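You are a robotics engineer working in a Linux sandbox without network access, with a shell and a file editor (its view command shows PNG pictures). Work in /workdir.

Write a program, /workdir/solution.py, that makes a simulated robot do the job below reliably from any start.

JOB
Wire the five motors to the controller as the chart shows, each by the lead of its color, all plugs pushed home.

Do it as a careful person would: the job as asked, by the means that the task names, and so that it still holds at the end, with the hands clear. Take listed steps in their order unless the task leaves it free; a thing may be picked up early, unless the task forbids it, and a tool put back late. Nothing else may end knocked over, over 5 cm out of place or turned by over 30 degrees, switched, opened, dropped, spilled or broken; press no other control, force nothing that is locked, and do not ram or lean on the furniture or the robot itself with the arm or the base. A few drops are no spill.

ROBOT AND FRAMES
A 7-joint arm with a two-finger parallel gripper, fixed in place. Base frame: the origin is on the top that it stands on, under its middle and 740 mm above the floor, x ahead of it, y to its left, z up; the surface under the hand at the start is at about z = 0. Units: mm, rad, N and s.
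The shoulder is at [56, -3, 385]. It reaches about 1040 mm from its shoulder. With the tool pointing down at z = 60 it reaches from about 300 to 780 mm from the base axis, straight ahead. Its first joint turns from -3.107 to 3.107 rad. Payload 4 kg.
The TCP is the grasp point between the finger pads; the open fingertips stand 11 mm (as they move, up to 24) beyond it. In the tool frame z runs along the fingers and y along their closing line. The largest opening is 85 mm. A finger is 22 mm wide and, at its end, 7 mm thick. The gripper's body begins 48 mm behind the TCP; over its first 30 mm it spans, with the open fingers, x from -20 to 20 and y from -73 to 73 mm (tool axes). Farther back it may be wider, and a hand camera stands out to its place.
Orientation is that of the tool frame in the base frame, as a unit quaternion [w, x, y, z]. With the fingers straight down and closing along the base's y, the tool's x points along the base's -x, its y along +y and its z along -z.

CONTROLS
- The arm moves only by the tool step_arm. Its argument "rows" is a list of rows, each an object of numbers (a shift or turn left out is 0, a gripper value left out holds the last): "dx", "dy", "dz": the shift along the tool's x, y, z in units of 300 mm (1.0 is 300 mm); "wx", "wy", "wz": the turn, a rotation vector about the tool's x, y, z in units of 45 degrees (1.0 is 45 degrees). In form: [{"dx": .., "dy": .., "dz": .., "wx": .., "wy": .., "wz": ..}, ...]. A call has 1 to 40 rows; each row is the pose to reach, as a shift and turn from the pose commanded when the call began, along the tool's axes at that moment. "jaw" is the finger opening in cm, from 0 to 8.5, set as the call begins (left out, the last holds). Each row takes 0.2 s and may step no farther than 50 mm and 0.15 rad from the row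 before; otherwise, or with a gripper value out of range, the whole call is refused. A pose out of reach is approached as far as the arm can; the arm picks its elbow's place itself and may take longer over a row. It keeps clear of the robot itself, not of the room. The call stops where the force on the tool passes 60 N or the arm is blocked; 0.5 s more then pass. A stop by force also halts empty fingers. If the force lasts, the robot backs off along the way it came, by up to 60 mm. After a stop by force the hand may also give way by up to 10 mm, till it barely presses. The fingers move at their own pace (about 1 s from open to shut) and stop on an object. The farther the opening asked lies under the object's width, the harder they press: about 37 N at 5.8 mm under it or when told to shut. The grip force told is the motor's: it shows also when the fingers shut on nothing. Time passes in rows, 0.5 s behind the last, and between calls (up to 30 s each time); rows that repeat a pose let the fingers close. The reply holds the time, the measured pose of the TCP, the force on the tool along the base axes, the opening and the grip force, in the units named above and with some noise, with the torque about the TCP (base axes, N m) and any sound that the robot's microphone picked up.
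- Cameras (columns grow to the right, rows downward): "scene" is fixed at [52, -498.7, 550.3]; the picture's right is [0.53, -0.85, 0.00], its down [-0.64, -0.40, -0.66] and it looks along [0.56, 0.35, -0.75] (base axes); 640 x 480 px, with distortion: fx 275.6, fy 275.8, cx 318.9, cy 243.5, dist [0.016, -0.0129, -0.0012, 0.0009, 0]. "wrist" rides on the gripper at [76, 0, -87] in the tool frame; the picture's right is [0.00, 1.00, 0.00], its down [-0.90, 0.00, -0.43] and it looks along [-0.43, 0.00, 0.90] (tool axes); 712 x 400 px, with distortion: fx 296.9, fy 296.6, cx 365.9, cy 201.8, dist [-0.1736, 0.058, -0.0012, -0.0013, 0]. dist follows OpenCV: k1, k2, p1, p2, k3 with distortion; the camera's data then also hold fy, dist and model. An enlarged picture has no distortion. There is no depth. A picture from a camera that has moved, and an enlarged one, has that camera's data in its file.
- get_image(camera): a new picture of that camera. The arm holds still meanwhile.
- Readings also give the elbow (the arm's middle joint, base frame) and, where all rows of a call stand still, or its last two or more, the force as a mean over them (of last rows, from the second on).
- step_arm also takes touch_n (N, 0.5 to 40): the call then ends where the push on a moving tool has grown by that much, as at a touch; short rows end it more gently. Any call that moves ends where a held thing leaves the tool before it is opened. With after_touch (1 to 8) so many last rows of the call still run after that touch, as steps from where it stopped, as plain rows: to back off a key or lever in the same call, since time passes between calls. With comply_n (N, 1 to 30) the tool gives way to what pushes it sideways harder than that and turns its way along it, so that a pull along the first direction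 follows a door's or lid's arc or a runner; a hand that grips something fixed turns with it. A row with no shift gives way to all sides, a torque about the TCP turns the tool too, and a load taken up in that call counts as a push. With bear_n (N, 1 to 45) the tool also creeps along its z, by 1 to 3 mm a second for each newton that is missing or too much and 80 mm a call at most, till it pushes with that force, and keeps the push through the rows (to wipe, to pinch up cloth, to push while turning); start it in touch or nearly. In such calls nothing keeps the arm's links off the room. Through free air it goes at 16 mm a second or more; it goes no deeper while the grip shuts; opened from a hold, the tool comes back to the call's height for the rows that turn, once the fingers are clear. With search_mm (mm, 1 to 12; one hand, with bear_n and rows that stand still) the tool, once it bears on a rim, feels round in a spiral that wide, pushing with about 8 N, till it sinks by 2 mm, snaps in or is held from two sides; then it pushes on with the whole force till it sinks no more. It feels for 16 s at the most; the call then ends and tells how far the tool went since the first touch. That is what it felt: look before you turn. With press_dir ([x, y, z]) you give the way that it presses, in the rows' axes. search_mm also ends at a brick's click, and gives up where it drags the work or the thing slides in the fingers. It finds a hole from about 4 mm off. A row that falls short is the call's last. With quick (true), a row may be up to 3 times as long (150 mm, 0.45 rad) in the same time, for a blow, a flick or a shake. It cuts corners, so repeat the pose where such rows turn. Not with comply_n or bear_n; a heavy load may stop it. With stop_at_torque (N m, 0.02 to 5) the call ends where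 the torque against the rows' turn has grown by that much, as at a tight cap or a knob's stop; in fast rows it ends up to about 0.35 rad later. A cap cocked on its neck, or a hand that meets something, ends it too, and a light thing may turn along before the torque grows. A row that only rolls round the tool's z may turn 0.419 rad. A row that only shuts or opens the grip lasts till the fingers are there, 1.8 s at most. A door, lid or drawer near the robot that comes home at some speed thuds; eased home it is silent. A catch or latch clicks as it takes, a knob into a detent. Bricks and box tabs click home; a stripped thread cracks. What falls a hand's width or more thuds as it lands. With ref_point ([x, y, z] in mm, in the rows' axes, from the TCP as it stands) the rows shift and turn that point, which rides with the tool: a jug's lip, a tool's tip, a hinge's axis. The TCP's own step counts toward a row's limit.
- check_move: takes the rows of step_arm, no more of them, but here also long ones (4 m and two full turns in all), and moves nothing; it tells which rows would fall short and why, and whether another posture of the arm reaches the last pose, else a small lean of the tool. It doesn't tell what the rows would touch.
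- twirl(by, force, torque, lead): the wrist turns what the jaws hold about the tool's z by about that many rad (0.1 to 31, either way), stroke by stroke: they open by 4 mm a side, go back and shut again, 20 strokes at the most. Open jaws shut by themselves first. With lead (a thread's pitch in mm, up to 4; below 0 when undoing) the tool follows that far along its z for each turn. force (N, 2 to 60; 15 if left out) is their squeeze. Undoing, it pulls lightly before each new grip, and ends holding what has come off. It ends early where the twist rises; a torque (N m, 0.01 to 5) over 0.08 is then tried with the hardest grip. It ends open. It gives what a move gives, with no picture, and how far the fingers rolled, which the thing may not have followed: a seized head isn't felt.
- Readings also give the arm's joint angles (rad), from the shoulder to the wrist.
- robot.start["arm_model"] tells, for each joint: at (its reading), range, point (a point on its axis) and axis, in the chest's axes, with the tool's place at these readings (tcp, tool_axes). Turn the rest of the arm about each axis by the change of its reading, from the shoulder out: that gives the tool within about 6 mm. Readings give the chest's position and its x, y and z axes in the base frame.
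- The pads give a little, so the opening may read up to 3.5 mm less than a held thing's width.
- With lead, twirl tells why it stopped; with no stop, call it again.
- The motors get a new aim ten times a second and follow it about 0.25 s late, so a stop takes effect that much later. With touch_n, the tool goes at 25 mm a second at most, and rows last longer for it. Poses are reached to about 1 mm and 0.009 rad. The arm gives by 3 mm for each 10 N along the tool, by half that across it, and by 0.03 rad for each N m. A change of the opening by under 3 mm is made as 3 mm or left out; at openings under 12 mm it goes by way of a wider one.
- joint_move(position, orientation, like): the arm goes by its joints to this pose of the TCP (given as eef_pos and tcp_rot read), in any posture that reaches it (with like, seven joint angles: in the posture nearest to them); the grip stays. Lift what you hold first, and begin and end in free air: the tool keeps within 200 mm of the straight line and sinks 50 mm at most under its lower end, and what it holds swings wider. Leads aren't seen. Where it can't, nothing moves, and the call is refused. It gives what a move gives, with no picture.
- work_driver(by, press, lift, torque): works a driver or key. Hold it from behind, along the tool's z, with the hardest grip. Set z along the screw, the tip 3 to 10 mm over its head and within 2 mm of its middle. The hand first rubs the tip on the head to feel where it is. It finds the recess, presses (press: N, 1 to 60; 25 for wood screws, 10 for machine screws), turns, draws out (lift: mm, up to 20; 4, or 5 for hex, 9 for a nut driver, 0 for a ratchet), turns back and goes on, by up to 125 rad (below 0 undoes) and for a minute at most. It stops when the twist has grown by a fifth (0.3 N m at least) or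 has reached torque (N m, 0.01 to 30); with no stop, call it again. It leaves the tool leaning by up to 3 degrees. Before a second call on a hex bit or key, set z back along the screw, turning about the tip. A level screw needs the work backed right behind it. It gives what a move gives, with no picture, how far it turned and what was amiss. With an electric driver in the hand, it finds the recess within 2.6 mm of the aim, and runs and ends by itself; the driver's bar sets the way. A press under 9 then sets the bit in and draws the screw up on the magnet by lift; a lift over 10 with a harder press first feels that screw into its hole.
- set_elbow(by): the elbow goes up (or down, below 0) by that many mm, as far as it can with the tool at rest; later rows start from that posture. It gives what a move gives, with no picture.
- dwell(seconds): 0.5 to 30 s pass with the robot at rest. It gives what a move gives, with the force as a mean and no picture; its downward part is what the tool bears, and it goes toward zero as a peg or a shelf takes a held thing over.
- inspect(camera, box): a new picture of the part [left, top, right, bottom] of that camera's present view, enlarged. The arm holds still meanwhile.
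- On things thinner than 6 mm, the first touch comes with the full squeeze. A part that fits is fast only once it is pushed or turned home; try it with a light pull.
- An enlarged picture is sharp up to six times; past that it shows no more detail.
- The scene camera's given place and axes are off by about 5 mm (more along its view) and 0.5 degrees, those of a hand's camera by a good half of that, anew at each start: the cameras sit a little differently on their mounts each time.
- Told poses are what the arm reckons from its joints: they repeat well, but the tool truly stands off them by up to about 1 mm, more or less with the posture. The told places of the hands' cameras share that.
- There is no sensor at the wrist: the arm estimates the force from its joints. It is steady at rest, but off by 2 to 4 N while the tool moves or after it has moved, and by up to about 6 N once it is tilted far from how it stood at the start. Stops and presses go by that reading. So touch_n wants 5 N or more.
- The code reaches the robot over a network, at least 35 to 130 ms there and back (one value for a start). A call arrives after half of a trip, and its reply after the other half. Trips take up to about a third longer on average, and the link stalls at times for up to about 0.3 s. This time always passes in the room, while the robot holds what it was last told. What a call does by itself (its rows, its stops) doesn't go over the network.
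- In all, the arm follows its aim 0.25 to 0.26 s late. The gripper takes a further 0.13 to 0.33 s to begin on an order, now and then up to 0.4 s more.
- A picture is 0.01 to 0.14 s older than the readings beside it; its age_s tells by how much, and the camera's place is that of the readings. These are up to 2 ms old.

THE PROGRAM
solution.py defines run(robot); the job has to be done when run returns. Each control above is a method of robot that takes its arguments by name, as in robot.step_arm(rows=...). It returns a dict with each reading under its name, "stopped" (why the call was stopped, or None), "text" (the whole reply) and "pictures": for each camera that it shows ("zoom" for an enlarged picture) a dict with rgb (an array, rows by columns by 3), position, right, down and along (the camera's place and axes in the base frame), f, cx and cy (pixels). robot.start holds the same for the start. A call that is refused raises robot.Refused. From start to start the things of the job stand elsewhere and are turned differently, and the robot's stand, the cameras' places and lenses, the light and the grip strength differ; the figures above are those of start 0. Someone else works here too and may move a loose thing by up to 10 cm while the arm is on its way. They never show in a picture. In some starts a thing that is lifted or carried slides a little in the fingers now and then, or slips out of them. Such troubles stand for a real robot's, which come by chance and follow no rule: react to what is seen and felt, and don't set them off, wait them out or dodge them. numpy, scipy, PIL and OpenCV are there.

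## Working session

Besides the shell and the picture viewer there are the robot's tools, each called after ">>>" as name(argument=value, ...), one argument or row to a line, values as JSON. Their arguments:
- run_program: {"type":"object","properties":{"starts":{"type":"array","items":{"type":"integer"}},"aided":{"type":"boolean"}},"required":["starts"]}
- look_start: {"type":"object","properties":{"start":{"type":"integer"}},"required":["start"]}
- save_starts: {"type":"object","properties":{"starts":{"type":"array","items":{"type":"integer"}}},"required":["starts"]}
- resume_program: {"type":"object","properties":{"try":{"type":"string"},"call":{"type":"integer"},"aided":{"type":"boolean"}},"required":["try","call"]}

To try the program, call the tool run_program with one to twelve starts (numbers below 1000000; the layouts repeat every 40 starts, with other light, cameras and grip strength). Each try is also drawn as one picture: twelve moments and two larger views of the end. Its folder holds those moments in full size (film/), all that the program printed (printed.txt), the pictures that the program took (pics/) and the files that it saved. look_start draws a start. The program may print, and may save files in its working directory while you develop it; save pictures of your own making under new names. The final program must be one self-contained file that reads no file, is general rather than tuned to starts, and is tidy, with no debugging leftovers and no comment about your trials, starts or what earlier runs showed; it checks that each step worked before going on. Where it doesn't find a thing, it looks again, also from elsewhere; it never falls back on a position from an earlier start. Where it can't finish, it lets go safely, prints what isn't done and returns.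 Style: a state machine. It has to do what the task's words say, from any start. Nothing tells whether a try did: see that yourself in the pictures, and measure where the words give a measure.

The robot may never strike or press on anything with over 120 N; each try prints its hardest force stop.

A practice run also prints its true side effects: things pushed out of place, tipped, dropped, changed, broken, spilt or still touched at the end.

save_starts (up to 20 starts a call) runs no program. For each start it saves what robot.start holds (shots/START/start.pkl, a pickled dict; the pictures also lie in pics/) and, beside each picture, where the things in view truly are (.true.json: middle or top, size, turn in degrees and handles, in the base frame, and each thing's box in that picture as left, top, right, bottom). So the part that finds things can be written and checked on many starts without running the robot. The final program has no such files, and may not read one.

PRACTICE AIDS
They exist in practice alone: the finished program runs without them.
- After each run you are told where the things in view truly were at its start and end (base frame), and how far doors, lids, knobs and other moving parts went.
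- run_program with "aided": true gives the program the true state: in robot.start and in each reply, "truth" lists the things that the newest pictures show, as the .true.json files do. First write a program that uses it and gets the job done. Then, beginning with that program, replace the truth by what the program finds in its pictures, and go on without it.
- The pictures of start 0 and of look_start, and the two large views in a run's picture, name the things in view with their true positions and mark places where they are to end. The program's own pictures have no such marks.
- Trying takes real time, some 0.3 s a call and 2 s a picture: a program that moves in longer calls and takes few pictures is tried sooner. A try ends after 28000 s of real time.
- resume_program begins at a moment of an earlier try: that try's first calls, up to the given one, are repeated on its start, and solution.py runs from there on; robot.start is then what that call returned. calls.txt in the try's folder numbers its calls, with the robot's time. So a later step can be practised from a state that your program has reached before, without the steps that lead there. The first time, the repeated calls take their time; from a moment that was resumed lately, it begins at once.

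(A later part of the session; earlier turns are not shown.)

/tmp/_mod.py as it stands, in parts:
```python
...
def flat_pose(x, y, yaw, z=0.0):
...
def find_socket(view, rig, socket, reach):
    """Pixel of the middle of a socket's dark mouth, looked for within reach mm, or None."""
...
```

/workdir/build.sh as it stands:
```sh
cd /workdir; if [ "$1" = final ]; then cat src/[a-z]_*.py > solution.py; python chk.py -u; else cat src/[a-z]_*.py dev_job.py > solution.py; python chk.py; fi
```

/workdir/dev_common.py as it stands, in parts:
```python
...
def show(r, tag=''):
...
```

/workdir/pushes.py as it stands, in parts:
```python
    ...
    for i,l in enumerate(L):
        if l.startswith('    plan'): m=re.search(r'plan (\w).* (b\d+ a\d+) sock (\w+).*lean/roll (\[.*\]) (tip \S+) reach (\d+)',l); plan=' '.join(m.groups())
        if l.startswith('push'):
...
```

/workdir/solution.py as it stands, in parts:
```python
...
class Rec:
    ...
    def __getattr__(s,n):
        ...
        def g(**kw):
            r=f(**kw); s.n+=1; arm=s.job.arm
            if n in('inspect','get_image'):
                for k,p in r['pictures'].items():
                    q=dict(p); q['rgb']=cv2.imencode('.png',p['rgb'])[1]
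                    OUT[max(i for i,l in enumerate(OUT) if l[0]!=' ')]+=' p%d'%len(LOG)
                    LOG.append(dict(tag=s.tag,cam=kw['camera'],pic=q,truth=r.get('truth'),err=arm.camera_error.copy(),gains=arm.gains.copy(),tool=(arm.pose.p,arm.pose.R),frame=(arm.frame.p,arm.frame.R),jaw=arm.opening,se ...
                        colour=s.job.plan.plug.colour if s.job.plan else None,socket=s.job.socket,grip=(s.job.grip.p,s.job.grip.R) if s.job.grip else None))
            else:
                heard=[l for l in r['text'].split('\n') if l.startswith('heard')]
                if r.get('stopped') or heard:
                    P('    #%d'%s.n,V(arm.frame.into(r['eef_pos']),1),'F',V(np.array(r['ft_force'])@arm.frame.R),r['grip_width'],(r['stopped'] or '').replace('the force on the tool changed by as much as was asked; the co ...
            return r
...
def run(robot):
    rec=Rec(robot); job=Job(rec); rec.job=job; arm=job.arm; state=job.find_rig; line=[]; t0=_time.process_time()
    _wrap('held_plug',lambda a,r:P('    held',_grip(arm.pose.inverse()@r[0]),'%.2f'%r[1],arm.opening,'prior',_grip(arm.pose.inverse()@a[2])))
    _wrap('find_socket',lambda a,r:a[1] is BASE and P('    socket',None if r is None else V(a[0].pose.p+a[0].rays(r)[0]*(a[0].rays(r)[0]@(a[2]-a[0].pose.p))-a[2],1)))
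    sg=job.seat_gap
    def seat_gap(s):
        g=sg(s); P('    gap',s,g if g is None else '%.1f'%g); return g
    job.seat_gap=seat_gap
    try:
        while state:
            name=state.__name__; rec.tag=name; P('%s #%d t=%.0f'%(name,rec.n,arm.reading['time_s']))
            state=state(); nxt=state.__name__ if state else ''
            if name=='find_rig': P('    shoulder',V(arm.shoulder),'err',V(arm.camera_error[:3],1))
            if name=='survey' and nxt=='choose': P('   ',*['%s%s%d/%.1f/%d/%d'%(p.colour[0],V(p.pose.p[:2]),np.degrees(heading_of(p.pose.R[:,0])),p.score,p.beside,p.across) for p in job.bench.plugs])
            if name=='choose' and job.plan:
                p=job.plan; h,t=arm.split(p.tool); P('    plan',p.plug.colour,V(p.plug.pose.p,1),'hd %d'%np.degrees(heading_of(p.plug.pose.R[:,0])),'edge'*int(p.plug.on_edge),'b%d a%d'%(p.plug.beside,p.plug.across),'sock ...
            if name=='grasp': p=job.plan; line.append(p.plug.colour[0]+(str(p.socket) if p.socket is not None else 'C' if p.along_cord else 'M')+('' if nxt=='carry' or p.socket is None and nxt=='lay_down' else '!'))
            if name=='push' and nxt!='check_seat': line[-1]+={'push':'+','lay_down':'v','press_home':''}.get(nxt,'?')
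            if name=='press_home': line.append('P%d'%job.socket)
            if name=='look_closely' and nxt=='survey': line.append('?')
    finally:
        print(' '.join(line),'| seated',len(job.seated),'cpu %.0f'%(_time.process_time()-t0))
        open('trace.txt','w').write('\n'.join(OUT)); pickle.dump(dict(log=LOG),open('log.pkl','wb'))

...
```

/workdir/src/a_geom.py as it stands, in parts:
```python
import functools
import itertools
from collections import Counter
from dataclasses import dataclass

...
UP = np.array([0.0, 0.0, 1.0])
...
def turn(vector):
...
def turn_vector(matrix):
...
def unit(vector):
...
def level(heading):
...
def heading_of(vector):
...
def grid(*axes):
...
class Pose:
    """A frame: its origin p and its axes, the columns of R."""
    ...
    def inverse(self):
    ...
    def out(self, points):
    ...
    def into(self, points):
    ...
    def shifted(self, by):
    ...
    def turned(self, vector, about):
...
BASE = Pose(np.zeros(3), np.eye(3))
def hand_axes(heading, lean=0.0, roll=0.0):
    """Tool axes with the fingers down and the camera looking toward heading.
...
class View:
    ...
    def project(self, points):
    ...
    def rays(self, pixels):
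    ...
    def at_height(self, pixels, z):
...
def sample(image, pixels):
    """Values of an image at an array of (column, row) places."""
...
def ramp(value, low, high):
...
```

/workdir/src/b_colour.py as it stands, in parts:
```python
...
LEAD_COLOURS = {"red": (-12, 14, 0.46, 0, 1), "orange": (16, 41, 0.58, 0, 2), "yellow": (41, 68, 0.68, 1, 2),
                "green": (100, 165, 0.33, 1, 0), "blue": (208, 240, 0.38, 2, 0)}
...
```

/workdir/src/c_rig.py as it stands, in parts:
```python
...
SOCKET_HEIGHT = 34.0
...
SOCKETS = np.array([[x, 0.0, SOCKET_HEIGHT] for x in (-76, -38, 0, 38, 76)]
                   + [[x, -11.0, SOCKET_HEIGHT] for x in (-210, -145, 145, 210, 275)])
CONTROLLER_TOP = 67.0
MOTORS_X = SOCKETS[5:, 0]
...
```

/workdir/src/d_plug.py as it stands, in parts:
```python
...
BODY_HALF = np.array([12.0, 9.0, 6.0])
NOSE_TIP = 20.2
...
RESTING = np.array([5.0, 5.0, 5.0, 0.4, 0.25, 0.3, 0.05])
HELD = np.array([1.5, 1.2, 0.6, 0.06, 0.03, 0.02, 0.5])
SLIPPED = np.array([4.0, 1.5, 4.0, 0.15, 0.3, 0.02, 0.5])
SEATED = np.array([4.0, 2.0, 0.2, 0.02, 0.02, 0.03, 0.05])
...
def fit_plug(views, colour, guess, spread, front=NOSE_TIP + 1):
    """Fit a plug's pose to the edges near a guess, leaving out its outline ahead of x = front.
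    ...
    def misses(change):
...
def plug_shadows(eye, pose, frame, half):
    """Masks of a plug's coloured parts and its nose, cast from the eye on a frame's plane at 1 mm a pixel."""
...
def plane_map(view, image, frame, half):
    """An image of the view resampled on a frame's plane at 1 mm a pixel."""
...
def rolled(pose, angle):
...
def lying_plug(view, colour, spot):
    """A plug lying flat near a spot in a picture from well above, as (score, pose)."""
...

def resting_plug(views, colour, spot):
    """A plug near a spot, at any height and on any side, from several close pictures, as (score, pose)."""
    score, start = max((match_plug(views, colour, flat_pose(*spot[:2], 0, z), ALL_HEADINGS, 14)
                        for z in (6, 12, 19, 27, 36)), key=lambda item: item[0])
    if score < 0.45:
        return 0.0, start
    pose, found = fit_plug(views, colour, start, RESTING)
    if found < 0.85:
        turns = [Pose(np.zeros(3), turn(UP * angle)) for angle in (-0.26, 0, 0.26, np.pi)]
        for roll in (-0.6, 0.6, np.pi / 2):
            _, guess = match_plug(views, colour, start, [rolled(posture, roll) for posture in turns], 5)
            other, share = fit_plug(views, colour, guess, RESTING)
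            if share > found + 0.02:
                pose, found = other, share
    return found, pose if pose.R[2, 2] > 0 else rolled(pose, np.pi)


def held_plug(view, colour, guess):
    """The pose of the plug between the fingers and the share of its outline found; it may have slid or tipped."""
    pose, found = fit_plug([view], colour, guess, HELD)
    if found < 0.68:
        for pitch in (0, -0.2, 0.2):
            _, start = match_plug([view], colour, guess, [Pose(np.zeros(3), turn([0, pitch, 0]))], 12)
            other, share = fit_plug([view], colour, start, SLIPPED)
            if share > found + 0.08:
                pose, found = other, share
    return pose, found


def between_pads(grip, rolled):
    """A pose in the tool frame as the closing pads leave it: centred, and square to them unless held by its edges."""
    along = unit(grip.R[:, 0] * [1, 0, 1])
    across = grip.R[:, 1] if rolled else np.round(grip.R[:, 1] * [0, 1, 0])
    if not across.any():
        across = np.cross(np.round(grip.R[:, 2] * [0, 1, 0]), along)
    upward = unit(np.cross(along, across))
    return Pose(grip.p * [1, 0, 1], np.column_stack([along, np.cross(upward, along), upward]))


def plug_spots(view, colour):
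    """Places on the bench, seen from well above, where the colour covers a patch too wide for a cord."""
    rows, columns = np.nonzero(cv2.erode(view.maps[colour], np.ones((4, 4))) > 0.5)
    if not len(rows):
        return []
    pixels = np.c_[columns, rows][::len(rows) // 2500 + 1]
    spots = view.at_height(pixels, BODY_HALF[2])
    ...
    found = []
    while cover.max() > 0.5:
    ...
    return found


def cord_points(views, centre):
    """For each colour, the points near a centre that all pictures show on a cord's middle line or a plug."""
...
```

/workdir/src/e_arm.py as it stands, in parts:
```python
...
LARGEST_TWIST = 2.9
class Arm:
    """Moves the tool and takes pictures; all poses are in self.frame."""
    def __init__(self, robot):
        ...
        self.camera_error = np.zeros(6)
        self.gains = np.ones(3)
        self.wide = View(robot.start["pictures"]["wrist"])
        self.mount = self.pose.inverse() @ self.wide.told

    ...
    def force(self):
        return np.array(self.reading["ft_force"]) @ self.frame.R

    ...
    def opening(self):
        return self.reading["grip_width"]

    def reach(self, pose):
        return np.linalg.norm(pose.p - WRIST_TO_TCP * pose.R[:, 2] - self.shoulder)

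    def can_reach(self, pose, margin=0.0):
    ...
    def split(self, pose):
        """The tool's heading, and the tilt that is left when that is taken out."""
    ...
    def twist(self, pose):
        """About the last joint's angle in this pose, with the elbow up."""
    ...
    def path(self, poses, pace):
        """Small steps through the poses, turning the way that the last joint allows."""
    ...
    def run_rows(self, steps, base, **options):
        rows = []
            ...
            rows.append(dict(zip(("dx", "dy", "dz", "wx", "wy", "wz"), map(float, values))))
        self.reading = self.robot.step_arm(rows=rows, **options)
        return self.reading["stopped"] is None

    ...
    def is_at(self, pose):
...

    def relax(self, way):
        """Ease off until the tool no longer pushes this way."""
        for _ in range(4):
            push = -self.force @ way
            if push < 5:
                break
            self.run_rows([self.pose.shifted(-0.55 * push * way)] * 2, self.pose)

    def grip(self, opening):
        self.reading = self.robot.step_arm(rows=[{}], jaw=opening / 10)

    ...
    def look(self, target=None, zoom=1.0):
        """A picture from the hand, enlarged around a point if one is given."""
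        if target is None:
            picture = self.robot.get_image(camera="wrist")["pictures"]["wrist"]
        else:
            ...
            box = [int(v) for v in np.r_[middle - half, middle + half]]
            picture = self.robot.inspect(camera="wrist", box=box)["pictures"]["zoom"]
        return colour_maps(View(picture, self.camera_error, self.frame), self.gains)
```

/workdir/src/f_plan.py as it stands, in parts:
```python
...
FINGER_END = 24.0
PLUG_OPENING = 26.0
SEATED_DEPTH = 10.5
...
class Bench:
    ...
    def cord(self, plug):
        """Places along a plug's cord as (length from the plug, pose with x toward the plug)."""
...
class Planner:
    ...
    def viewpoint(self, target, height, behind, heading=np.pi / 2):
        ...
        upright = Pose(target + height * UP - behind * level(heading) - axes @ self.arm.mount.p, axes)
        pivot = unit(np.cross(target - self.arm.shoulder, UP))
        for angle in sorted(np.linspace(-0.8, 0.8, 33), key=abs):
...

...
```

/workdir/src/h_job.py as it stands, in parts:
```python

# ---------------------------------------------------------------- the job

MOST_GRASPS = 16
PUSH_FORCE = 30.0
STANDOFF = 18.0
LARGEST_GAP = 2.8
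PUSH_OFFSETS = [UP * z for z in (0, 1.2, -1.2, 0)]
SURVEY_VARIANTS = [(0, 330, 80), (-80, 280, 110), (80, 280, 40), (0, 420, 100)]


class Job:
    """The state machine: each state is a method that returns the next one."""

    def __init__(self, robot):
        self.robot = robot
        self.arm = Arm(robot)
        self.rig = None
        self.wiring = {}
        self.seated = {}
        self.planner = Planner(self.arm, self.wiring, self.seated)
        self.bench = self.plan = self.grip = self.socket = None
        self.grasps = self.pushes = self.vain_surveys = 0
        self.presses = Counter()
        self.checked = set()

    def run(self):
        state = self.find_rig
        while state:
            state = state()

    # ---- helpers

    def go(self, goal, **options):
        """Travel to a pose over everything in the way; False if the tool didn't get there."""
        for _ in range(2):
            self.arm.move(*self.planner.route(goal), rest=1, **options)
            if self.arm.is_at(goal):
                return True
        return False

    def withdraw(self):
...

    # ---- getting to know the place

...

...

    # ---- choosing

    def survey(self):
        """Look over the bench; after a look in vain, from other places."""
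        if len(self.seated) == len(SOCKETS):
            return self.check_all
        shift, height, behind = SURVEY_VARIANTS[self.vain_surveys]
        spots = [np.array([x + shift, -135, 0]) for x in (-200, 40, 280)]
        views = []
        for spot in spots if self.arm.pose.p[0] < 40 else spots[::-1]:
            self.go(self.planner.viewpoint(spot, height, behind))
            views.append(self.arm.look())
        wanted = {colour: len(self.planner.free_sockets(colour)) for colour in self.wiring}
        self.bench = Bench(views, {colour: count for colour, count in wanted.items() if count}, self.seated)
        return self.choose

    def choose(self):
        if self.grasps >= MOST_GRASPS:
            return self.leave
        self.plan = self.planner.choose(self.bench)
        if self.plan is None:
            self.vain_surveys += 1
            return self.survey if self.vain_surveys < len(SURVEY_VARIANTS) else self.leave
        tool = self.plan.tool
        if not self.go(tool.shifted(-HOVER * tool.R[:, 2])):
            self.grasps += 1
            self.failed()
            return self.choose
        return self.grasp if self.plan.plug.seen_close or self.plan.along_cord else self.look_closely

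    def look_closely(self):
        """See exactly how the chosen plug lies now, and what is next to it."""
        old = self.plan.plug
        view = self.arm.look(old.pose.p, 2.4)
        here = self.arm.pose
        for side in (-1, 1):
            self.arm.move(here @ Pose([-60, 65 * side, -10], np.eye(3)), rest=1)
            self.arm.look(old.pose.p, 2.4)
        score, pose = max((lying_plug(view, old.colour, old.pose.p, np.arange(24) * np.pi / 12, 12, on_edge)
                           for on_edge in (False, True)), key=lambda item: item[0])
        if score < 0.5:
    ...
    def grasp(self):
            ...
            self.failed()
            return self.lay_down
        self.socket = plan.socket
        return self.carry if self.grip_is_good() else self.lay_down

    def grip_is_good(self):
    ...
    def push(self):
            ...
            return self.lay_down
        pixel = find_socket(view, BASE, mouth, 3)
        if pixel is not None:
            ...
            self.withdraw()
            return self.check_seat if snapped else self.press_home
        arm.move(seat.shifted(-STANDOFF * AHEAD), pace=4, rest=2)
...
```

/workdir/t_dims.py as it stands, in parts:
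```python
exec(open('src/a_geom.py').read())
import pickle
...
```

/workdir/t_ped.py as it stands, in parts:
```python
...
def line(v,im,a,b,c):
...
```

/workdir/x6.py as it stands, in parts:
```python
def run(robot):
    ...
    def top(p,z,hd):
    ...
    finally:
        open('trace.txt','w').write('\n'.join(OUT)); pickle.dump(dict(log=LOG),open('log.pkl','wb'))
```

```bash
cd /workdir; cat > src/f_bench.py <<'EOF'


# ---------------------------------------------------------------- what lies on the bench

AHEAD = np.array([0.0, 1.0, 0.0])
SEATED_DEPTH = 11.0
CORD_LENGTH = 340.0


def seat_pose(mouth):
    """The pose of a plug that is home in the socket with its mouth at this point."""
    return Pose(mouth - SEATED_DEPTH * AHEAD, turn(UP * np.pi / 2))


def trace_cord(points, pose):
    """Follow a cord from its plug through points of its colour: (length from the plug, pose with x toward it)."""
    point, way = pose.out([-21, 0, 0]), unit(-pose.R[:, 0])
    length, places = 21.0, []
    while length < 110:
        offsets = points - point
        distance, along = np.linalg.norm(offsets, axis=1), offsets @ way
        rings = [(distance > near) & (distance < near + 5) & (along > straight * distance)
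                 for near, straight in ((4, 0.75), (9, 0.82), (14, 0.85), (19, 0.88))]
        ring = next((ring for ring in rings if ring.sum() > 2), None)
        if ring is None:
            break
        step = np.average(offsets[ring], axis=0, weights=(along[ring] / distance[ring]) ** 8)
        point, way, length = point + step, unit(way + 2 * unit(step)), length + np.linalg.norm(step)
        places.append((length, flat_pose(*point[:2], heading_of(-way), max(point[2], 2.0))))
    return places


class Plug:
    """A loose plug, places along its cord, and the points of all else of the leads around it."""

    def __init__(self, colour, pose, points=None, seen_close=False):
        self.colour, self.pose, self.seen_close = colour, pose, seen_close
        self.heading = heading_of(pose.R[:, 0])
        self.pitch = np.arcsin(pose.R[2, 0])
        self.roll = np.arctan2(pose.R[2, 1], pose.R[2, 2])
        self.plan_view = flat_pose(*pose.p[:2], self.heading, pose.p[2])
        self.cord, self.around = [], np.zeros((0, 3))
        if points:
            own = points[colour]
            x, y, _ = self.plan_view.into(own).T
            self.cord = trace_cord(own[x < -21], pose)
            own = own[(x < -27) | (x > 20) | (np.abs(y) > np.where(x > -17, 12.5, 7))]
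            for _, place in self.cord:
                own = own[np.linalg.norm((own - place.p) * [1, 1, 0.4], axis=1) > 6.5]
            self.around = np.vstack([own] + [points[other] for other in points if other != colour])

    @property
    def lies_flat(self):
        return self.pose.p[2] < 8.5 and abs(self.pitch) < 0.075 and abs(self.roll) < 0.075

    @property
    def covered(self):
        """How many points of other cords lie over the plug or the first stretch of its cord."""
        x, y, z = self.plan_view.into(self.around).T
        return int(((x > -45) & (x < NOSE_TIP) & (np.abs(y) < 8) & (z > 2)).sum())


class Bench:
    """The bench in front of the rig, as a row of pictures from above shows it."""

    def __init__(self, views, wanted, seated):
        self.views = views
        self.plugs = [plug for colour, count in wanted.items() for plug in self.find(colour, seated)[:count]]

    def find(self, colour, seated):
        taken = np.reshape([seat_pose(SOCKETS[socket]).p for socket in seated if seated[socket] == colour], (-1, 3))
        found = []
        for view in self.views:
            shadows = view.at_height(view.project(taken), BODY_HALF[2]) if len(taken) else []
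            for spot in plug_spots(view, colour):
                behind_rig = spot[1] > (-5 if -275 < spot[0] < 340 else 80)
                if not behind_rig and all(np.linalg.norm(spot - shadow) > 20 for shadow in shadows):
                    score, pose = lying_plug(view, colour, spot)
                    if score > 0.4:
                        found.append((score + 0.5 * unit(view.pose.p - spot)[2], pose, view))
        plugs = []
        for _, pose, view in sorted(found, key=lambda item: -item[0]):
            if all(np.linalg.norm(pose.p - other.pose.p) > 16 for other in plugs):
                plugs.append(Plug(colour, pose, self.points_near(view, colour, pose)))
        return plugs

    @staticmethod
    def points_near(view, colour, pose):
        """Cord points as far as one picture tells: on the bench, but for those that cross the plug."""
        frame = flat_pose(*pose.p[:2], 0, 2.0)
        shadow, _ = plug_shadows(view.pose.p, pose, frame, 45)
        cells = frame.out(grid(range(-45, 46), range(-45, 46), [0])[:, [1, 0, 2]]).reshape(91, 91, 3)
        crossing = cv2.erode(shadow, np.ones((3, 3))) > 0
        cells[crossing] = view.at_height(view.project(cells[crossing]), 14.0)
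        outside = cv2.dilate(shadow, np.ones((5, 5))) == 0
        sparse = np.indices((91, 91)).sum(0) % 2 == 0
        return {name: cells[(plane_map(view, view.maps[name], frame, 45) > 0.6) & sparse
                            & (outside | crossing & (name != colour))] for name in LEAD_COLOURS}

    def clutter(self, place, reach, colour):
        """The share of the bench within reach mm of a place that leads of other colours cover."""
        offsets = grid(np.arange(-reach, reach + 1, 2), np.arange(-reach, reach + 1, 2), [0])
        weights = np.maximum(1 - np.linalg.norm(offsets, axis=1) / reach, 0)
        view = min(self.views, key=lambda view: np.linalg.norm(view.pose.p - place))
        pixels = view.project(place * [1, 1, 0] + offsets + 10 * UP)
        return np.average(sample(view.maps["lead"], pixels) - sample(view.maps[colour], pixels) > 0.5, weights=weights)
EOF
rm src/f_plan.py; cat > src/g_plan.py <<'EOF'


# ---------------------------------------------------------------- what the hand must keep clear of

FINGER_END = 24.0
# how far the fingers are open to take a plug by its body or its boot, or to take its cord
OPENINGS = {"body": 26.0, "boot": 14.0, "cord": 12.0}
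# boxes as (x0, x1, y0, y1, top): the rig and the chart behind it in the rig frame, the robot's stand in its own
RIG_BOXES = np.array([(-98, 98, 0, 80, CONTROLLER_TOP), (-265, 330, 0, 42, 23), (-450, 550, 85, 500, 275)]
                     + [box for x in MOTORS_X for box in ((x - 12, x + 12, -11, 0, 46), (x - 21, x + 21, 0, 42, 60),
                                                          (x - 11, x + 11, 10, 32, 86), (x - 21, x + 21, 38, 52, 126))])
STAND_BOXES = np.array([(-120, 120, -135, 260, 105), (0, 120, -60, 60, 450)])
PLUG_BOXES = np.array([(-13, NOSE_TIP, -9.5, 9.5, 7), (-20, -13, -4, 4, 4)])


@functools.lru_cache
def hand_points(opening):
    """Points all over the hand and its camera in the tool frame, with some room to spare above the pads."""
    half = opening / 2
    blocks = [(-11, 11, half, half + 7, 0, FINGER_END), (-15, 15, half, half + 17, -18, 0),
              (-16, 16, half, half + 34, -40, -18), (-23, 23, 0, max(68, half + 34), -92, -44),
              (-42, 42, 0, 46, -230, -72), (52, 102, 0, 24, -112, -62), (-66, -40, 0, 26, -160, -100),
              (40, 104, 0, 50, -220, -160)]
    points = []
    for block in np.reshape(blocks, (-1, 3, 2)):
        pitch = 7 if block[2, 0] > -50 else 15
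        solid = grid(*[np.linspace(low, high, int((high - low) / pitch) + 2) for low, high in block])
        points.append(solid[((solid == block[:, 0]) | (solid == block[:, 1])).any(1)])
    points = np.concatenate(points)
    return np.r_[points, points * [1, -1, 1]]


def in_boxes(points, boxes):
    x, y, z = points[points[:, 2] < boxes[:, 4].max()].T[..., None]
    inside = (x > boxes[:, 0]) & (x < boxes[:, 1]) & (y > boxes[:, 2]) & (y < boxes[:, 3]) & (z < boxes[:, 4])
    return bool(inside.any())


def tip_height(tool, opening):
    """How far the lowest corner of the fingertips is above the bench."""
    return tool.p[2] + tool.R[2, 2] * FINGER_END - np.abs(tool.R[2, :2]) @ [11, opening / 2 + 7]


def grasp_pose(handle, axes, opening, front, height):
    """The tool over a level handle, its fingertips at a height and reaching front mm along the handle."""
    tool = Pose(handle.p, axes)
    tool = tool.shifted(axes[:, 2] * (max(height, 0) - tip_height(tool, opening)) / axes[2, 2])
    corners = np.array([[x, 0, z] for x in (-11, 11) for z in (FINGER_END, FINGER_END - 13)])
    return tool.shifted(handle.R[:, 0] * (front - handle.into(tool.out(corners))[:, 0].max()))


def snag_cost(points, tool, opening):
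    """What speaks against a grasp for the cords that the fingers would land on or, worse, catch."""
    x, y, z = tool.into(points).T
    weights = ramp(FINGER_END - z, -1.5, 2.5) * np.where(np.abs(y) < opening / 2 + 2, 1.0, 0.5)
    return weights[(np.abs(x) < 12) & (np.abs(y) < opening / 2 + 8)].sum() / 4


# ---------------------------------------------------------------- what to do next

HOVER = 60.0
STANDOFF = 50.0
HANGING_HEIGHT = 385.0
WIRED_DEPTH = 140.0
BOOT_FRONT = -15.0
# The pads square a plug's body, so only a hand that holds the round boot can roll to reach farther.
BODY_LEANS = (0.0, 0.15, 0.3, 0.45)
BOOT_ROLLS = (0.0, -0.08, 0.08, -0.16, 0.16, -0.23, 0.23, -0.3, 0.3)
MOVING_GRIPS = grid([0, np.pi], [0, -0.25, 0.25, -0.5, 0.5, -0.75], [0, -0.25, 0.25, -0.5, 0.5])
# Ways to lay a hanging lead down toward its right socket, in rad and in mm from that socket: the hand's
# heading, its way and its place at first, and the place and heading at which the other plug comes to rest.
LAYINGS = [(0.35, 0.35, (-200, -149), (-190, -145), 2.93), (-0.17, -0.17, (-170, -120), (-198, -97), 2.7),
           (-0.7, -0.7, (-130, -120), (-150, -75), 2.3), (0.35, -0.7, (-130, -110), (-165, -122), 2.57),
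           (0.75, -0.17, (-160, -105), (-175, -148), 2.83)]
CLOSE_LOOK_SWINGS = np.array([[0, -0.3, 0], [0.38, 0, 0], [0, 0.3, 0]])


@dataclass(eq=False)
class Plan:
    """Take a part of a lead with the tool in a pose; then put the plug into a socket, or else lay it down better.

    handle is the pose of what is taken, length its distance from the plug, and laying the way through the air."""
    cost: float
    plug: Plug
    part: str = "body"
    tool: Pose = None
    handle: Pose = None
    socket: int = None
    length: float = 0.0
    laying: tuple = ()

    @property
    def opening(self):
        return OPENINGS[self.part]


def cheapest(plans, possible=lambda plan: True):
    return next(filter(possible, sorted(filter(None, plans), key=lambda plan: plan.cost)), None)


class Planner:
    """Chooses poses that the arm can reach without touching anything."""

    def __init__(self, arm, wiring, seated):
        self.arm, self.wiring, self.seated = arm, wiring, seated
        self.failures = []
        self.misses = Counter()

    # ---- where the hand can be

    def touches(self, tool, opening, plugs=()):
        points = tool.out(hand_points(opening))
        plugged = [box for x, y, _ in SOCKETS[list(self.seated)]
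                   for box in ((x - 9, x + 9, y - 24, y, 41), (x - 5, x + 5, y - 50, y, 38))]
        return (points[:, 2].min() < -1 or in_boxes(points, np.vstack([RIG_BOXES, *plugged]))
                or in_boxes(self.arm.frame.out(points), STAND_BOXES)
                or any(in_boxes(plug.plan_view.into(points), PLUG_BOXES) for plug in plugs))

    def allows(self, tool, margin=4.0, opening=OPENINGS["body"], plugs=()):
        return (self.arm.can_reach(tool, margin) and abs(self.arm.twist(tool)) < LARGEST_TWIST
                and not self.touches(tool, opening, plugs))

    def allows_grasp(self, tool, opening, plugs=()):
        near = [plug for plug in plugs if np.linalg.norm(plug.pose.p - tool.p) < 150]
        return (self.allows(tool, 4, opening, near)
                and all(self.allows(tool.shifted(-back * tool.R[:, 2]), 0, opening) for back in (20, 40, HOVER)))

    def allows_plugging(self, grip, socket, opening, margin):
        tool = seat_pose(SOCKETS[socket]) @ grip.inverse()
        return self.allows(tool, margin, opening) and self.allows(tool.shifted(-STANDOFF * AHEAD), 0, opening)

    def tilted(self, pose, about, swings=np.zeros((1, 3))):
        """A pose swung about a point in some ways, all of them tilted as far as reach and room demand, or []."""
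        pivot = unit(np.cross(about - self.arm.shoulder, UP))
        tilts = sorted(grid(np.linspace(-0.8, 0.8, 21), [0, 0.2, 0.4, 0.6]), key=lambda tilt: np.hypot(*tilt))
        for size, (angle, lean) in itertools.product((1, 0.6), tilts):
            poses = [pose.turned(pivot * angle + [lean, 0, 0] + size * swing, about) for swing in swings]
            if all(self.allows(each, 12) for each in poses):
                return poses
        return []

    def viewpoints(self, target, height, behind, swings=np.zeros((1, 3))):
        """Poses with the camera above and behind a target."""
        axes = hand_axes(np.pi / 2)
        return self.tilted(Pose(target + height * UP - behind * AHEAD - axes @ self.arm.mount.p, axes), target, swings)

    def aloft(self, place, height, heading):
        point = np.r_[place[:2], height]
        return self.tilted(Pose(point, hand_axes(heading)), point)

    def route(self, goal):
        """Poses that lead to a goal over everything that is in the way."""
        here, opening = self.arm.pose, max(OPENINGS["boot"], round(self.arm.opening))
        for height in (85, 110, 140, 190, 260, 340):
            route = [pose.shifted(UP * max(0, height - pose.p[2])) for pose in (here, goal)] + [goal]
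            steps = [step for step in self.arm.path(route, 25) if step.p[2] > height - 1]
            if not any(self.touches(step.shifted(-10 * UP), opening) for step in steps):
                break
        return route

    # ---- ways to take a lead

    def free_sockets(self, colour):
        return [socket for socket in self.wiring[colour] if socket not in self.seated]

    def setback(self, part, place):
        """What earlier failures with the same part at this place add to a plan's cost."""
        return 3.0 * sum(part == other and np.linalg.norm(place - there) < 12 for other, there in self.failures)

    def plugging_plan(self, plug, socket, others=()):
        """The best way to take a plug so that it can go into a socket, or None."""
        plans, z = [], plug.pose.p[2]
        if abs(plug.roll) < 0.55 and abs(plug.pitch) < 0.5:
            for lean, skew, front, depth in itertools.product(BODY_LEANS, (0, -0.2, 0.2), (7.5, 5.0), (7, 1)):
                handle = plug.plan_view.turned(UP * skew, plug.pose.p)
                axes = hand_axes(plug.heading + skew, lean + plug.pitch * (not plug.lies_flat))
                tool = grasp_pose(handle, axes, OPENINGS["body"], front, z - 4 * plug.pitch - depth)
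                cost = (1.5 * lean + 3 * abs(skew) + (7.5 - front) / 8 + (depth == 1) * (0.8 + 4 * lean)
                        + 3 * abs(plug.pitch) + 2 * abs(plug.roll) + plug.covered / 25)
                plans.append(Plan(cost, plug, "body", tool, plug.pose.turned(UP * skew, plug.pose.p), socket))
        if plug.lies_flat and plug.covered < 4:
            for roll in BOOT_ROLLS:
                tool = grasp_pose(plug.plan_view, hand_axes(plug.heading, 0, roll), OPENINGS["boot"], BOOT_FRONT, 0)
                plans.append(Plan(1.5 + 2 * abs(roll), plug, "boot", tool, plug.pose, socket))
        for plan in plans:
            plan.cost += (snag_cost(plug.around, plan.tool, plan.opening) + self.setback(plan.part, plug.pose.p)
                          + self.misses[socket, plan.part])

        def possible(plan):
            grip = (plan.tool.inverse() @ plan.handle).shifted([3 * (plan.part == "boot"), 0, 0])
            grip = between_pads(grip) if plan.part == "body" else grip
            return (self.allows_plugging(grip, socket, plan.opening, 8)
                    and self.allows_grasp(plan.tool, plan.opening, others))

        return cheapest(plans, possible)

    def moving_plan(self, plug, others):
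        """The best way to take a plug or its cord just to lay it down elsewhere, or None."""
        roll_to_undo = np.clip(plug.roll, -1, 1)
        slanted = rolled(plug.plan_view @ Pose(np.zeros(3), turn([0, -plug.pitch, 0])), roll_to_undo)
        holds = [(5.5, "boot", 0.0, slanted, BOOT_FRONT + 1, plug.pose.out([-16, 0, 0])[2], (9, 3))]
        if abs(plug.roll) < 0.55:
            holds.append((5.0, "body", 0.0, slanted, 9.0, plug.pose.p[2], (7, 1)))
        holds += [(6.5 + length / 50, "cord", length, place, 11.0, place.p[2], (9, 3.5))
                  for length, place in plug.cord if length > 36]
        plans = []
        for base, part, length, handle, front, z, depths in holds:
            heading = heading_of(handle.R[:, 0])
            best_roll = roll_to_undo / 2 * (part == "boot")
            for (flip, lean, roll), depth in itertools.product(MOVING_GRIPS, depths):
                tool = grasp_pose(flat_pose(*handle.p[:2], heading, handle.p[2]),
                                  hand_axes(heading + flip, lean, roll), OPENINGS[part], front, z - depth)
                cost = (base + abs(lean) + 4 * abs(roll * np.cos(flip) - best_roll) + self.setback(part, handle.p)
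                        + (depth < 5) * (0.8 + 10 * abs(roll) + 3 * abs(lean))
                        + snag_cost(plug.around, tool, OPENINGS[part]))
                plans.append(Plan(cost, plug, part, tool, handle, None, length))
        return cheapest(plans, lambda plan: self.allows_grasp(plan.tool, plan.opening, others))

    # ---- keeping the leads out of each other's way

    def covering(self, colour, plug):
        """How likely the lead's cord, once it is wired, hangs over this plug."""
        left, right = sorted(SOCKETS[list(self.wiring[colour]), 0])
        x, y = plug.pose.p[:2]
        legs = np.hypot(min(abs(x - left), abs(x - right)), max(0, -WIRED_DEPTH - y))
        bottom = np.hypot(max(left - x, x - right, 0), y + WIRED_DEPTH)
        return np.exp(-(min(legs, bottom) / 28) ** 2)

    def order_costs(self, bench):
        """For each lead, what speaks against wiring it next; a lead that is begun comes first."""
        untouched = [colour for colour in self.wiring if len(self.free_sockets(colour)) == 2]
        harm = {}
        for first, later in itertools.permutations(untouched, 2):
            covers = [self.covering(first, plug) for plug in bench.plugs if plug.colour == later]
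            harm[first, later] = 2 * sum(covers) + 5 * min(covers, default=0)
        costs = {colour: np.inf if colour in untouched else 0.0 for colour in self.wiring}
        for order in itertools.permutations(untouched) if untouched else ():
            cost = 12 + sum(harm[pair] for pair in itertools.combinations(order, 2))
            costs[order[0]] = min(cost, costs[order[0]])
        return costs

    def effort(self, plug, socket):
        """About what it will cost to get a plug from its place into a socket."""
        plan = self.plugging_plan(plug, socket)
        near_stand = np.linalg.norm((plug.pose.p - self.arm.shoulder)[:2]) < 220
        return min(plan.cost, 4.0) if plan else 4.0 + 4 * near_stand

    def add_laying(self, plan, twin, bench):
        """For a lead's first plug: leave the other one lying, or lift the whole lead and lay it down on top."""
        mouth, colour = SOCKETS[plan.socket] * [1, 1, 0], plan.plug.colour
        second = next(socket for socket in self.wiring[colour] if socket != plan.socket)
        side = np.sign(mouth[0] - SOCKETS[second, 0])
        options = []
        if twin:
            natural = np.sign(plan.plug.pose.into(twin.pose.p)[1] - twin.pose.into(plan.plug.pose.p)[1])
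            plan.cost += 5 * (natural != side)
            if (natural == side and side * (mouth[0] - twin.pose.p[0]) > 35
                    and np.linalg.norm(twin.pose.p - mouth) < 230 and np.linalg.norm(plan.plug.pose.p - mouth) < 180):
                options.append((self.effort(twin, second), ()))

        def mirrored(angle):
            return angle if side > 0 else np.pi - angle

        for heading, way, start, rest, rest_heading in LAYINGS:
            start, rest = (mouth * [1, 0, 0] + [side * x, y, 0] for x, y in (start, rest))
            poses = [self.aloft(start + along * level(mirrored(way)), height, mirrored(heading))
                     for along, height in ((0, HANGING_HEIGHT), (0, 330), (120, 230))]
            if all(poses):
                resting = Plug(colour, flat_pose(*rest[:2], mirrored(rest_heading), BODY_HALF[2]))
                on_plugs = sum(np.linalg.norm(plug.pose.p - rest) < 45 for plug in bench.plugs if plug.colour != colour)
                cost = 1 + 2 * (plan.part == "boot") + 10 * bench.clutter(rest, 40, colour) + on_plugs
                options.append((cost + self.effort(resting, second), tuple(pose for pose, in poses)))
        cost, plan.laying = min(options, key=lambda option: option[0], default=(8.0, ()))
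        plan.cost += cost

    def choose(self, bench):
        """The cheapest next step, or None. A plan without a tool pose asks for a closer look."""
        order, best = self.order_costs(bench), None
        for plug in sorted(bench.plugs, key=lambda plug: order[plug.colour]):
            ceiling = best.cost - order[plug.colour] if best else np.inf
            others = [other for other in bench.plugs if other is not plug]
            twin = next((other for other in others if other.colour == plug.colour), None)
            free = self.free_sockets(plug.colour)
            plans = [self.plugging_plan(plug, socket, others) for socket in free if ceiling > 0]
            for plan in plans:
                if plan and len(free) == 2 and plan.cost < ceiling:
                    self.add_laying(plan, twin, bench)
            later = 3.0 * (len(free) == 2)
            if min([ceiling] + [plan.cost for plan in plans if plan]) > 5 + later:
                move = self.moving_plan(plug, others) if plug.seen_close else Plan(6.0, plug)
                if move:
                    move.cost += later
                    plans.append(move)
            for plan in filter(None, plans):
                plan.cost += order[plug.colour] + self.setback("look", plug.pose.p)
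            best = cheapest(plans + [best])
        return best

    def resting_place(self, plan, grip, bench):
        """The tool's pose for laying down what it holds (grip, in the tool frame), clear and within easy reach."""
        colour, held = plan.plug.colour, self.arm.pose @ grip
        free = self.free_sockets(colour)
        anchors = SOCKETS[[socket for socket in self.wiring[colour] if socket in self.seated]]
        others = [other for other in bench.plugs if other is not plan.plug]
        places = []
        for x, y, swing in grid(range(-280, 340, 15), range(-175, -69, 15), [0, -0.6, 0.6, -1.2, 1.2]):
            plug = flat_pose(x, y, np.pi / 2 + swing, BODY_HALF[2])
            tail = plug.out([-30 - plan.length, 0, 0])
            if tail[1] > -215 and all(90 < np.linalg.norm(tail - p) < CORD_LENGTH - 110 - plan.length for p in anchors):
                reach = np.linalg.norm((plug.p - self.arm.shoulder)[:2])
                moved = np.linalg.norm((plug.p - plan.plug.pose.p)[:2])
                # the cord wants to curve toward the socket that holds its other end
                against_cord = sum(max(0, 0.5 + unit(plug.p - p)[0] * swing) for p in anchors)
                places.append((max(0, abs(reach - 490) - 150) / 25 + np.linalg.norm(plug.p - held.p) / 200
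                               + np.linalg.norm(SOCKETS[free] - plug.p, axis=1).min() / 300 + abs(swing) / 2
                               + against_cord + 3 * (moved < 30 and plan.socket is None)
                               + sum(self.setback(part, plug.p) for part in ("body", "boot")), plug))
        best = (np.inf, None)
        for cost, plug in sorted(places, key=lambda place: place[0]):
            if cost > best[0]:
                break
            cost += 25 * bench.clutter(plug.out([-6, 0, 0]), 36, colour)
            cost += 3 * sum(np.linalg.norm(other.pose.p - plug.p) < 45 for other in others)
            tool = (plug @ Pose([-plan.length, 0, -4 * (plan.part == "cord")], np.eye(3))) @ grip.inverse()
            tool = tool.shifted(UP * max(0, -tip_height(tool, plan.opening)))
            if cost < best[0] and self.allows_grasp(tool, plan.opening, others):
                cost += min(self.effort(Plug(colour, plug), socket) for socket in free)
                best = min(best, (cost, tool), key=lambda item: item[0])
        return best[1]
EOF
python - <<'EOF'
s=open('src/d_plug.py').read()
a=s.index('def between_pads'); b=s.index('def plug_spots')
s=s[:a]+'''def between_pads(grip):
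    """A plug's pose in the tool frame as the pads leave it when they close on its body: centred and square."""
    along = unit(grip.R[:, 0] * [1, 0, 1])
    across = np.array([0, np.copysign(1, grip.R[1, 1]), 0])
    return Pose(grip.p * [1, 0, 1], np.column_stack([along, across, np.cross(along, across)]))


'''+s[b:]
s=s.replace('''def held_plug(view, colour, guess):''','''def held_plug(view, colour, guess, spread):''').replace("fit_plug([view], colour, guess, HELD)","fit_plug([view], colour, guess, spread)")
s=s.replace('''SLIPPED = ''','''HELD_ASKEW = np.array([1.5, 1.2, 1.2, 0.03, 0.08, 0.02, 0.5])
SLIPPED = ''').replace("HELD = np.array([1.5, 1.2, 0.6, 0.06, 0.03, 0.02, 0.5])","HELD = np.array([1.5, 1.2, 0.6, 0.03, 0.03, 0.02, 0.5])")
s=s.replace('''def between_pads''','''def seated_plug(view, colour, seat):
    """By how many mm a plug stands out of its seat, judged by its rear end, or None if none is there."""
    pose, found = max((fit_plug([view], colour, seat @ flat_pose(-gap, 0, 0), SEATED, front=4.0) for gap in (0, 3, 6)),
                      key=lambda item: item[1])
    return -seat.into(pose.p)[0] if found > 0.5 else None


def crossed_share(view, colour, pose):
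    """The share of a plug's top that shows the colour of another lead."""
    pixels = view.project(pose.out(grid(range(-10, 11), range(-6, 7), [BODY_HALF[2]])))
    return (sample(view.maps["lead"], pixels) - sample(view.maps[colour], pixels) > 0.7).mean()


def between_pads''')
open('src/d_plug.py','w').write(s)

s=open('src/e_arm.py').read()
s=s.replace('''        self.gains = np.ones(3)
''','''        self.gains = np.ones(3)
        self.heard = set()
''')
s=s.replace('''    def reach(self, pose):''','''    def call(self, control, **arguments):
        reply = getattr(self.robot, control)(**arguments)
        for sounds in re.findall(r"heard:(.*)", reply["text"]):
            self.heard.update(re.findall(r"\\w+", sounds))
        return reply

    def reach(self, pose):''')
s=s.replace('self.robot.step_arm(rows=rows, **options)','self.call("step_arm", rows=rows, **options)')
s=s.replace('self.robot.step_arm(rows=[{}], jaw=opening / 10)','self.call("step_arm", rows=[{}], jaw=opening / 10)')
s=s.replace('self.robot.get_image(camera="wrist")','self.call("get_image", camera="wrist")').replace('self.robot.inspect(camera="wrist", box=box)','self.call("inspect", camera="wrist", box=box)')
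s=s.replace('''    def relax(self, way):
        """Ease off until the tool no longer pushes this way."""
        for _ in range(4):
            push = -self.force @ way
            if push < 5:
                break
            self.run_rows([self.pose.shifted(-0.55 * push * way)] * 2, self.pose)
''','''    def press(self, goal, way, pivot, schedule):
        """Push toward a pose with each (force, turn about the pivot) until a snap is heard, then ease off.

        The arm gives and bends under the load, so it is aimed ahead by what it gave before. True if it snapped."""
        aim, unloaded = self.pose, self.force
        push, give, bend = 0.0, 0.0, np.zeros(3)
        self.heard.discard("snap")

        def aim_at(target):
            change = aim.inverse() @ target
            count = int(max(np.linalg.norm(change.p) / 3, np.linalg.norm(turn_vector(change.R)) / 0.018, 1))
            parts = np.arange(1, count + 1) / count
            return self.run_rows([aim @ Pose(part * change.p, turn(part * turn_vector(change.R))) for part in parts], aim)

        for force, rock in schedule:
            wanted, growth = goal.turned(rock, pivot), min(force / max(push, 5), 2.5)
            lead = (self.pose.p - wanted.p) @ way + min(give * growth, give + 16) + 1.5 if give else 3.0
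            target = Pose(wanted.p + min(lead, 55) * way, turn(bend * growth) @ wanted.R)
            aim = target if aim_at(target) else self.pose
            push, give, bend = (unloaded - self.force) @ way, (aim.p - self.pose.p) @ way, turn_vector(aim.R @ self.pose.R.T)
            if "snap" in self.heard or self.reading["stopped"] or (self.pose.p - goal.p) @ way > 4:
                break
        aim_at(Pose(aim.p - give * way, goal.R))
        return "snap" in self.heard
''')
open('src/e_arm.py','w').write(s)
s=open('src/a_geom.py').read()
s=s.replace('import itertools\n','import itertools\nimport re\n')
open('src/a_geom.py','w').write(s)

s=open('src/h_job.py').read()
a=s.index('    # ---- getting to know the place'); b=s.index('    # ---- choosing')
middle=s[a:b].replace('PLUG_OPENING','OPENINGS["body"]')
head='''

# ---------------------------------------------------------------- the job

MOST_GRASPS = 30
LARGEST_GAP = 2.5
PULL_LIMIT = 12.0
# the openings at which the fingers hold each part
HOLDING = {"body": (16.5, 20.5), "boot": (5.0, 9.0), "cord": (1.0, 6.0)}
# forces in N, and turns about the socket's mouth that free a nose which has caught
PRESSES = [(10, (0, 0, 0)), (20, (0, 0, 0)), (28, (0, 0, 0)), (28, (0, -0.07, 0)), (28, (0, 0.07, 0)),
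           (28, (0.07, 0, 0)), (34, (0, 0, 0))]
FIRM_PRESSES = PRESSES[:3] + [(36, (0, 0, 0)), (36, (0, -0.07, 0)), (36, (0, 0.07, 0)), (44, (0, 0, 0))]
PUSH_OFFSETS = [UP * z for z in (0, 1.2, -1.2)]
SURVEY_VARIANTS = [(0, 330, 80), (-80, 280, 110), (80, 280, 40), (0, 420, 100)]


class Job:
    """The state machine: each state is a method that returns the next one."""

    def __init__(self, robot):
        self.robot = robot
        self.arm = Arm(robot)
        self.rig = None
        self.wiring = {}
        self.seated = {}
        self.planner = Planner(self.arm, self.wiring, self.seated)
        self.bench = self.plan = self.grip = self.socket = self.mouth = None
        self.grasps = self.vain_surveys = self.held_opening = self.pushes = 0
        self.tries = Counter()
        self.presses = Counter()
        self.gaps = {}

    def run(self):
        state = self.find_rig
        while state:
            state = state()

    # ---- helpers

    def go(self, goal, **options):
        """Travel to a pose over everything in the way; False if the tool didn't get there."""
        for _ in range(2):
            if not self.arm.move(*self.planner.route(goal), rest=1, **options) and "touch_n" in options:
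                return False
            if self.arm.is_at(goal):
                return True
        return False

    def look_at(self, target, height, behind, zoom=None):
        for pose in self.planner.viewpoints(target, height, behind):
            self.go(pose)
        return self.arm.look(target, zoom) if zoom else self.arm.look()

    def withdraw(self, opening):
        """Let go, and draw the fingers back along themselves."""
        self.arm.grip(opening + 1)
        clear = self.arm.pose @ Pose([0, 0, -25], np.eye(3))
        self.arm.move(clear, clear.shifted(35 * UP), pace=15)

    def failed(self):
        self.planner.failures.append((self.plan.part, self.plan.handle.p))

    def is_holding(self):
        low, high = HOLDING[self.plan.part]
        return low < self.arm.opening < high

    def seat_tool(self, mouth):
        return seat_pose(mouth) @ self.grip.inverse()

    def grip_is_good(self, view):
        """Whether the plug alone is in the fingers and can go in as it is held; its body is measured anew."""
        arm, plan = self.arm, self.plan
        pose = arm.pose @ self.grip
        if not self.is_holding():
            return False
        if plan.part == "boot":
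            strip = view.project(pose.out(grid(range(-8, 9), [-1.5, 0, 1.5], [BODY_HALF[2]])))
            return (sample(view.maps[plan.plug.colour], strip).mean() > 0.6
                    and arm.opening > max(6.8, self.held_opening - 0.7))
        pose, found = held_plug(view, plan.plug.colour, pose, HELD if plan.plug.lies_flat else HELD_ASKEW)
        if found < 0.6 or crossed_share(view, plan.plug.colour, pose) > 0.08:
            return False
        self.grip = arm.pose.inverse() @ pose
        return self.planner.allows_plugging(self.grip, self.socket, plan.opening, -2)

'''
tail='''    # ---- choosing

    def survey(self):
        """Look over the bench; after a look in vain, from other places."""
        if "pop" in self.arm.heard:
            self.arm.heard.discard("pop")
            self.gaps.clear()
            return self.check_all
        if len(self.seated) == len(SOCKETS):
            return self.check_all
        shift, height, behind = SURVEY_VARIANTS[self.vain_surveys]
        spots = [np.array([x + shift, -135, 0]) for x in (-200, 40, 280)]
        views = [self.look_at(spot, height, behind) for spot in (spots if self.arm.pose.p[0] < 40 else spots[::-1])]
        wanted = {colour: len(self.planner.free_sockets(colour)) for colour in self.wiring}
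        self.bench = Bench(views, {colour: count for colour, count in wanted.items() if count}, self.seated)
        return self.choose

    def choose(self):
        if self.grasps >= MOST_GRASPS:
            return self.leave
        self.plan = self.planner.choose(self.bench)
        if self.plan is None:
            self.vain_surveys += 1
            return self.survey if self.vain_surveys < len(SURVEY_VARIANTS) else self.leave
        return self.grasp if self.plan.plug.seen_close else self.look_closely

    def look_closely(self):
        """See from three sides how the chosen plug lies now, and what is next to it."""
        old, views = self.plan.plug, []
        centre = old.plan_view.out([-15, 0, 0])
        for pose in self.planner.viewpoints(centre, 185, 32, CLOSE_LOOK_SWINGS):
            if self.go(pose):
                views.append(self.arm.look(centre, 1.7))
        if len(views) < 3:
            old.seen_close = True
            return self.choose
        found, pose = resting_plug(views, old.colour, old.pose.p)
        if found < 0.5:
            self.grasps += 1
            self.planner.failures.append(("look", old.pose.p))
            return self.survey
        if pose.p[2] < 7 and pose.R[2, 2] > 0.998:
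            pose = flat_pose(*pose.p[:2], heading_of(pose.R[:, 0]), BODY_HALF[2])
        self.bench.plugs[self.bench.plugs.index(old)] = Plug(old.colour, pose, cord_points(views, centre), True)
        return self.choose

    # ---- handling

    def grasp(self):
        arm, plan = self.arm, self.plan
        self.grasps += 1
        self.vain_surveys = self.pushes = 0
        self.socket = plan.socket
        tool, down = plan.tool, plan.tool.R[:, 2]
        planned = tip_height(tool, plan.opening)
        if not self.go(tool.shifted(-HOVER * down)):
            self.failed()
            return self.survey
        arm.grip(plan.opening)
        arm.move(tool.shifted(-30 * down), pace=15, rest=1)
        touched = not arm.move(tool.shifted(4 * (planned < 0.5) * down), pace=3, rest=1, touch_n=6)
        height = tip_height(arm.pose, plan.opening)
        if height > max(planned + 2, plan.handle.p[2] - 1):
            self.failed()
            self.withdraw(plan.opening)
            return self.survey
        handle = plan.handle.shifted(UP * height * (touched and height < 2))
        if plan.part == "boot" and plan.socket is not None:
            # bring the fingers' edges up against the plug's back, which then takes the push
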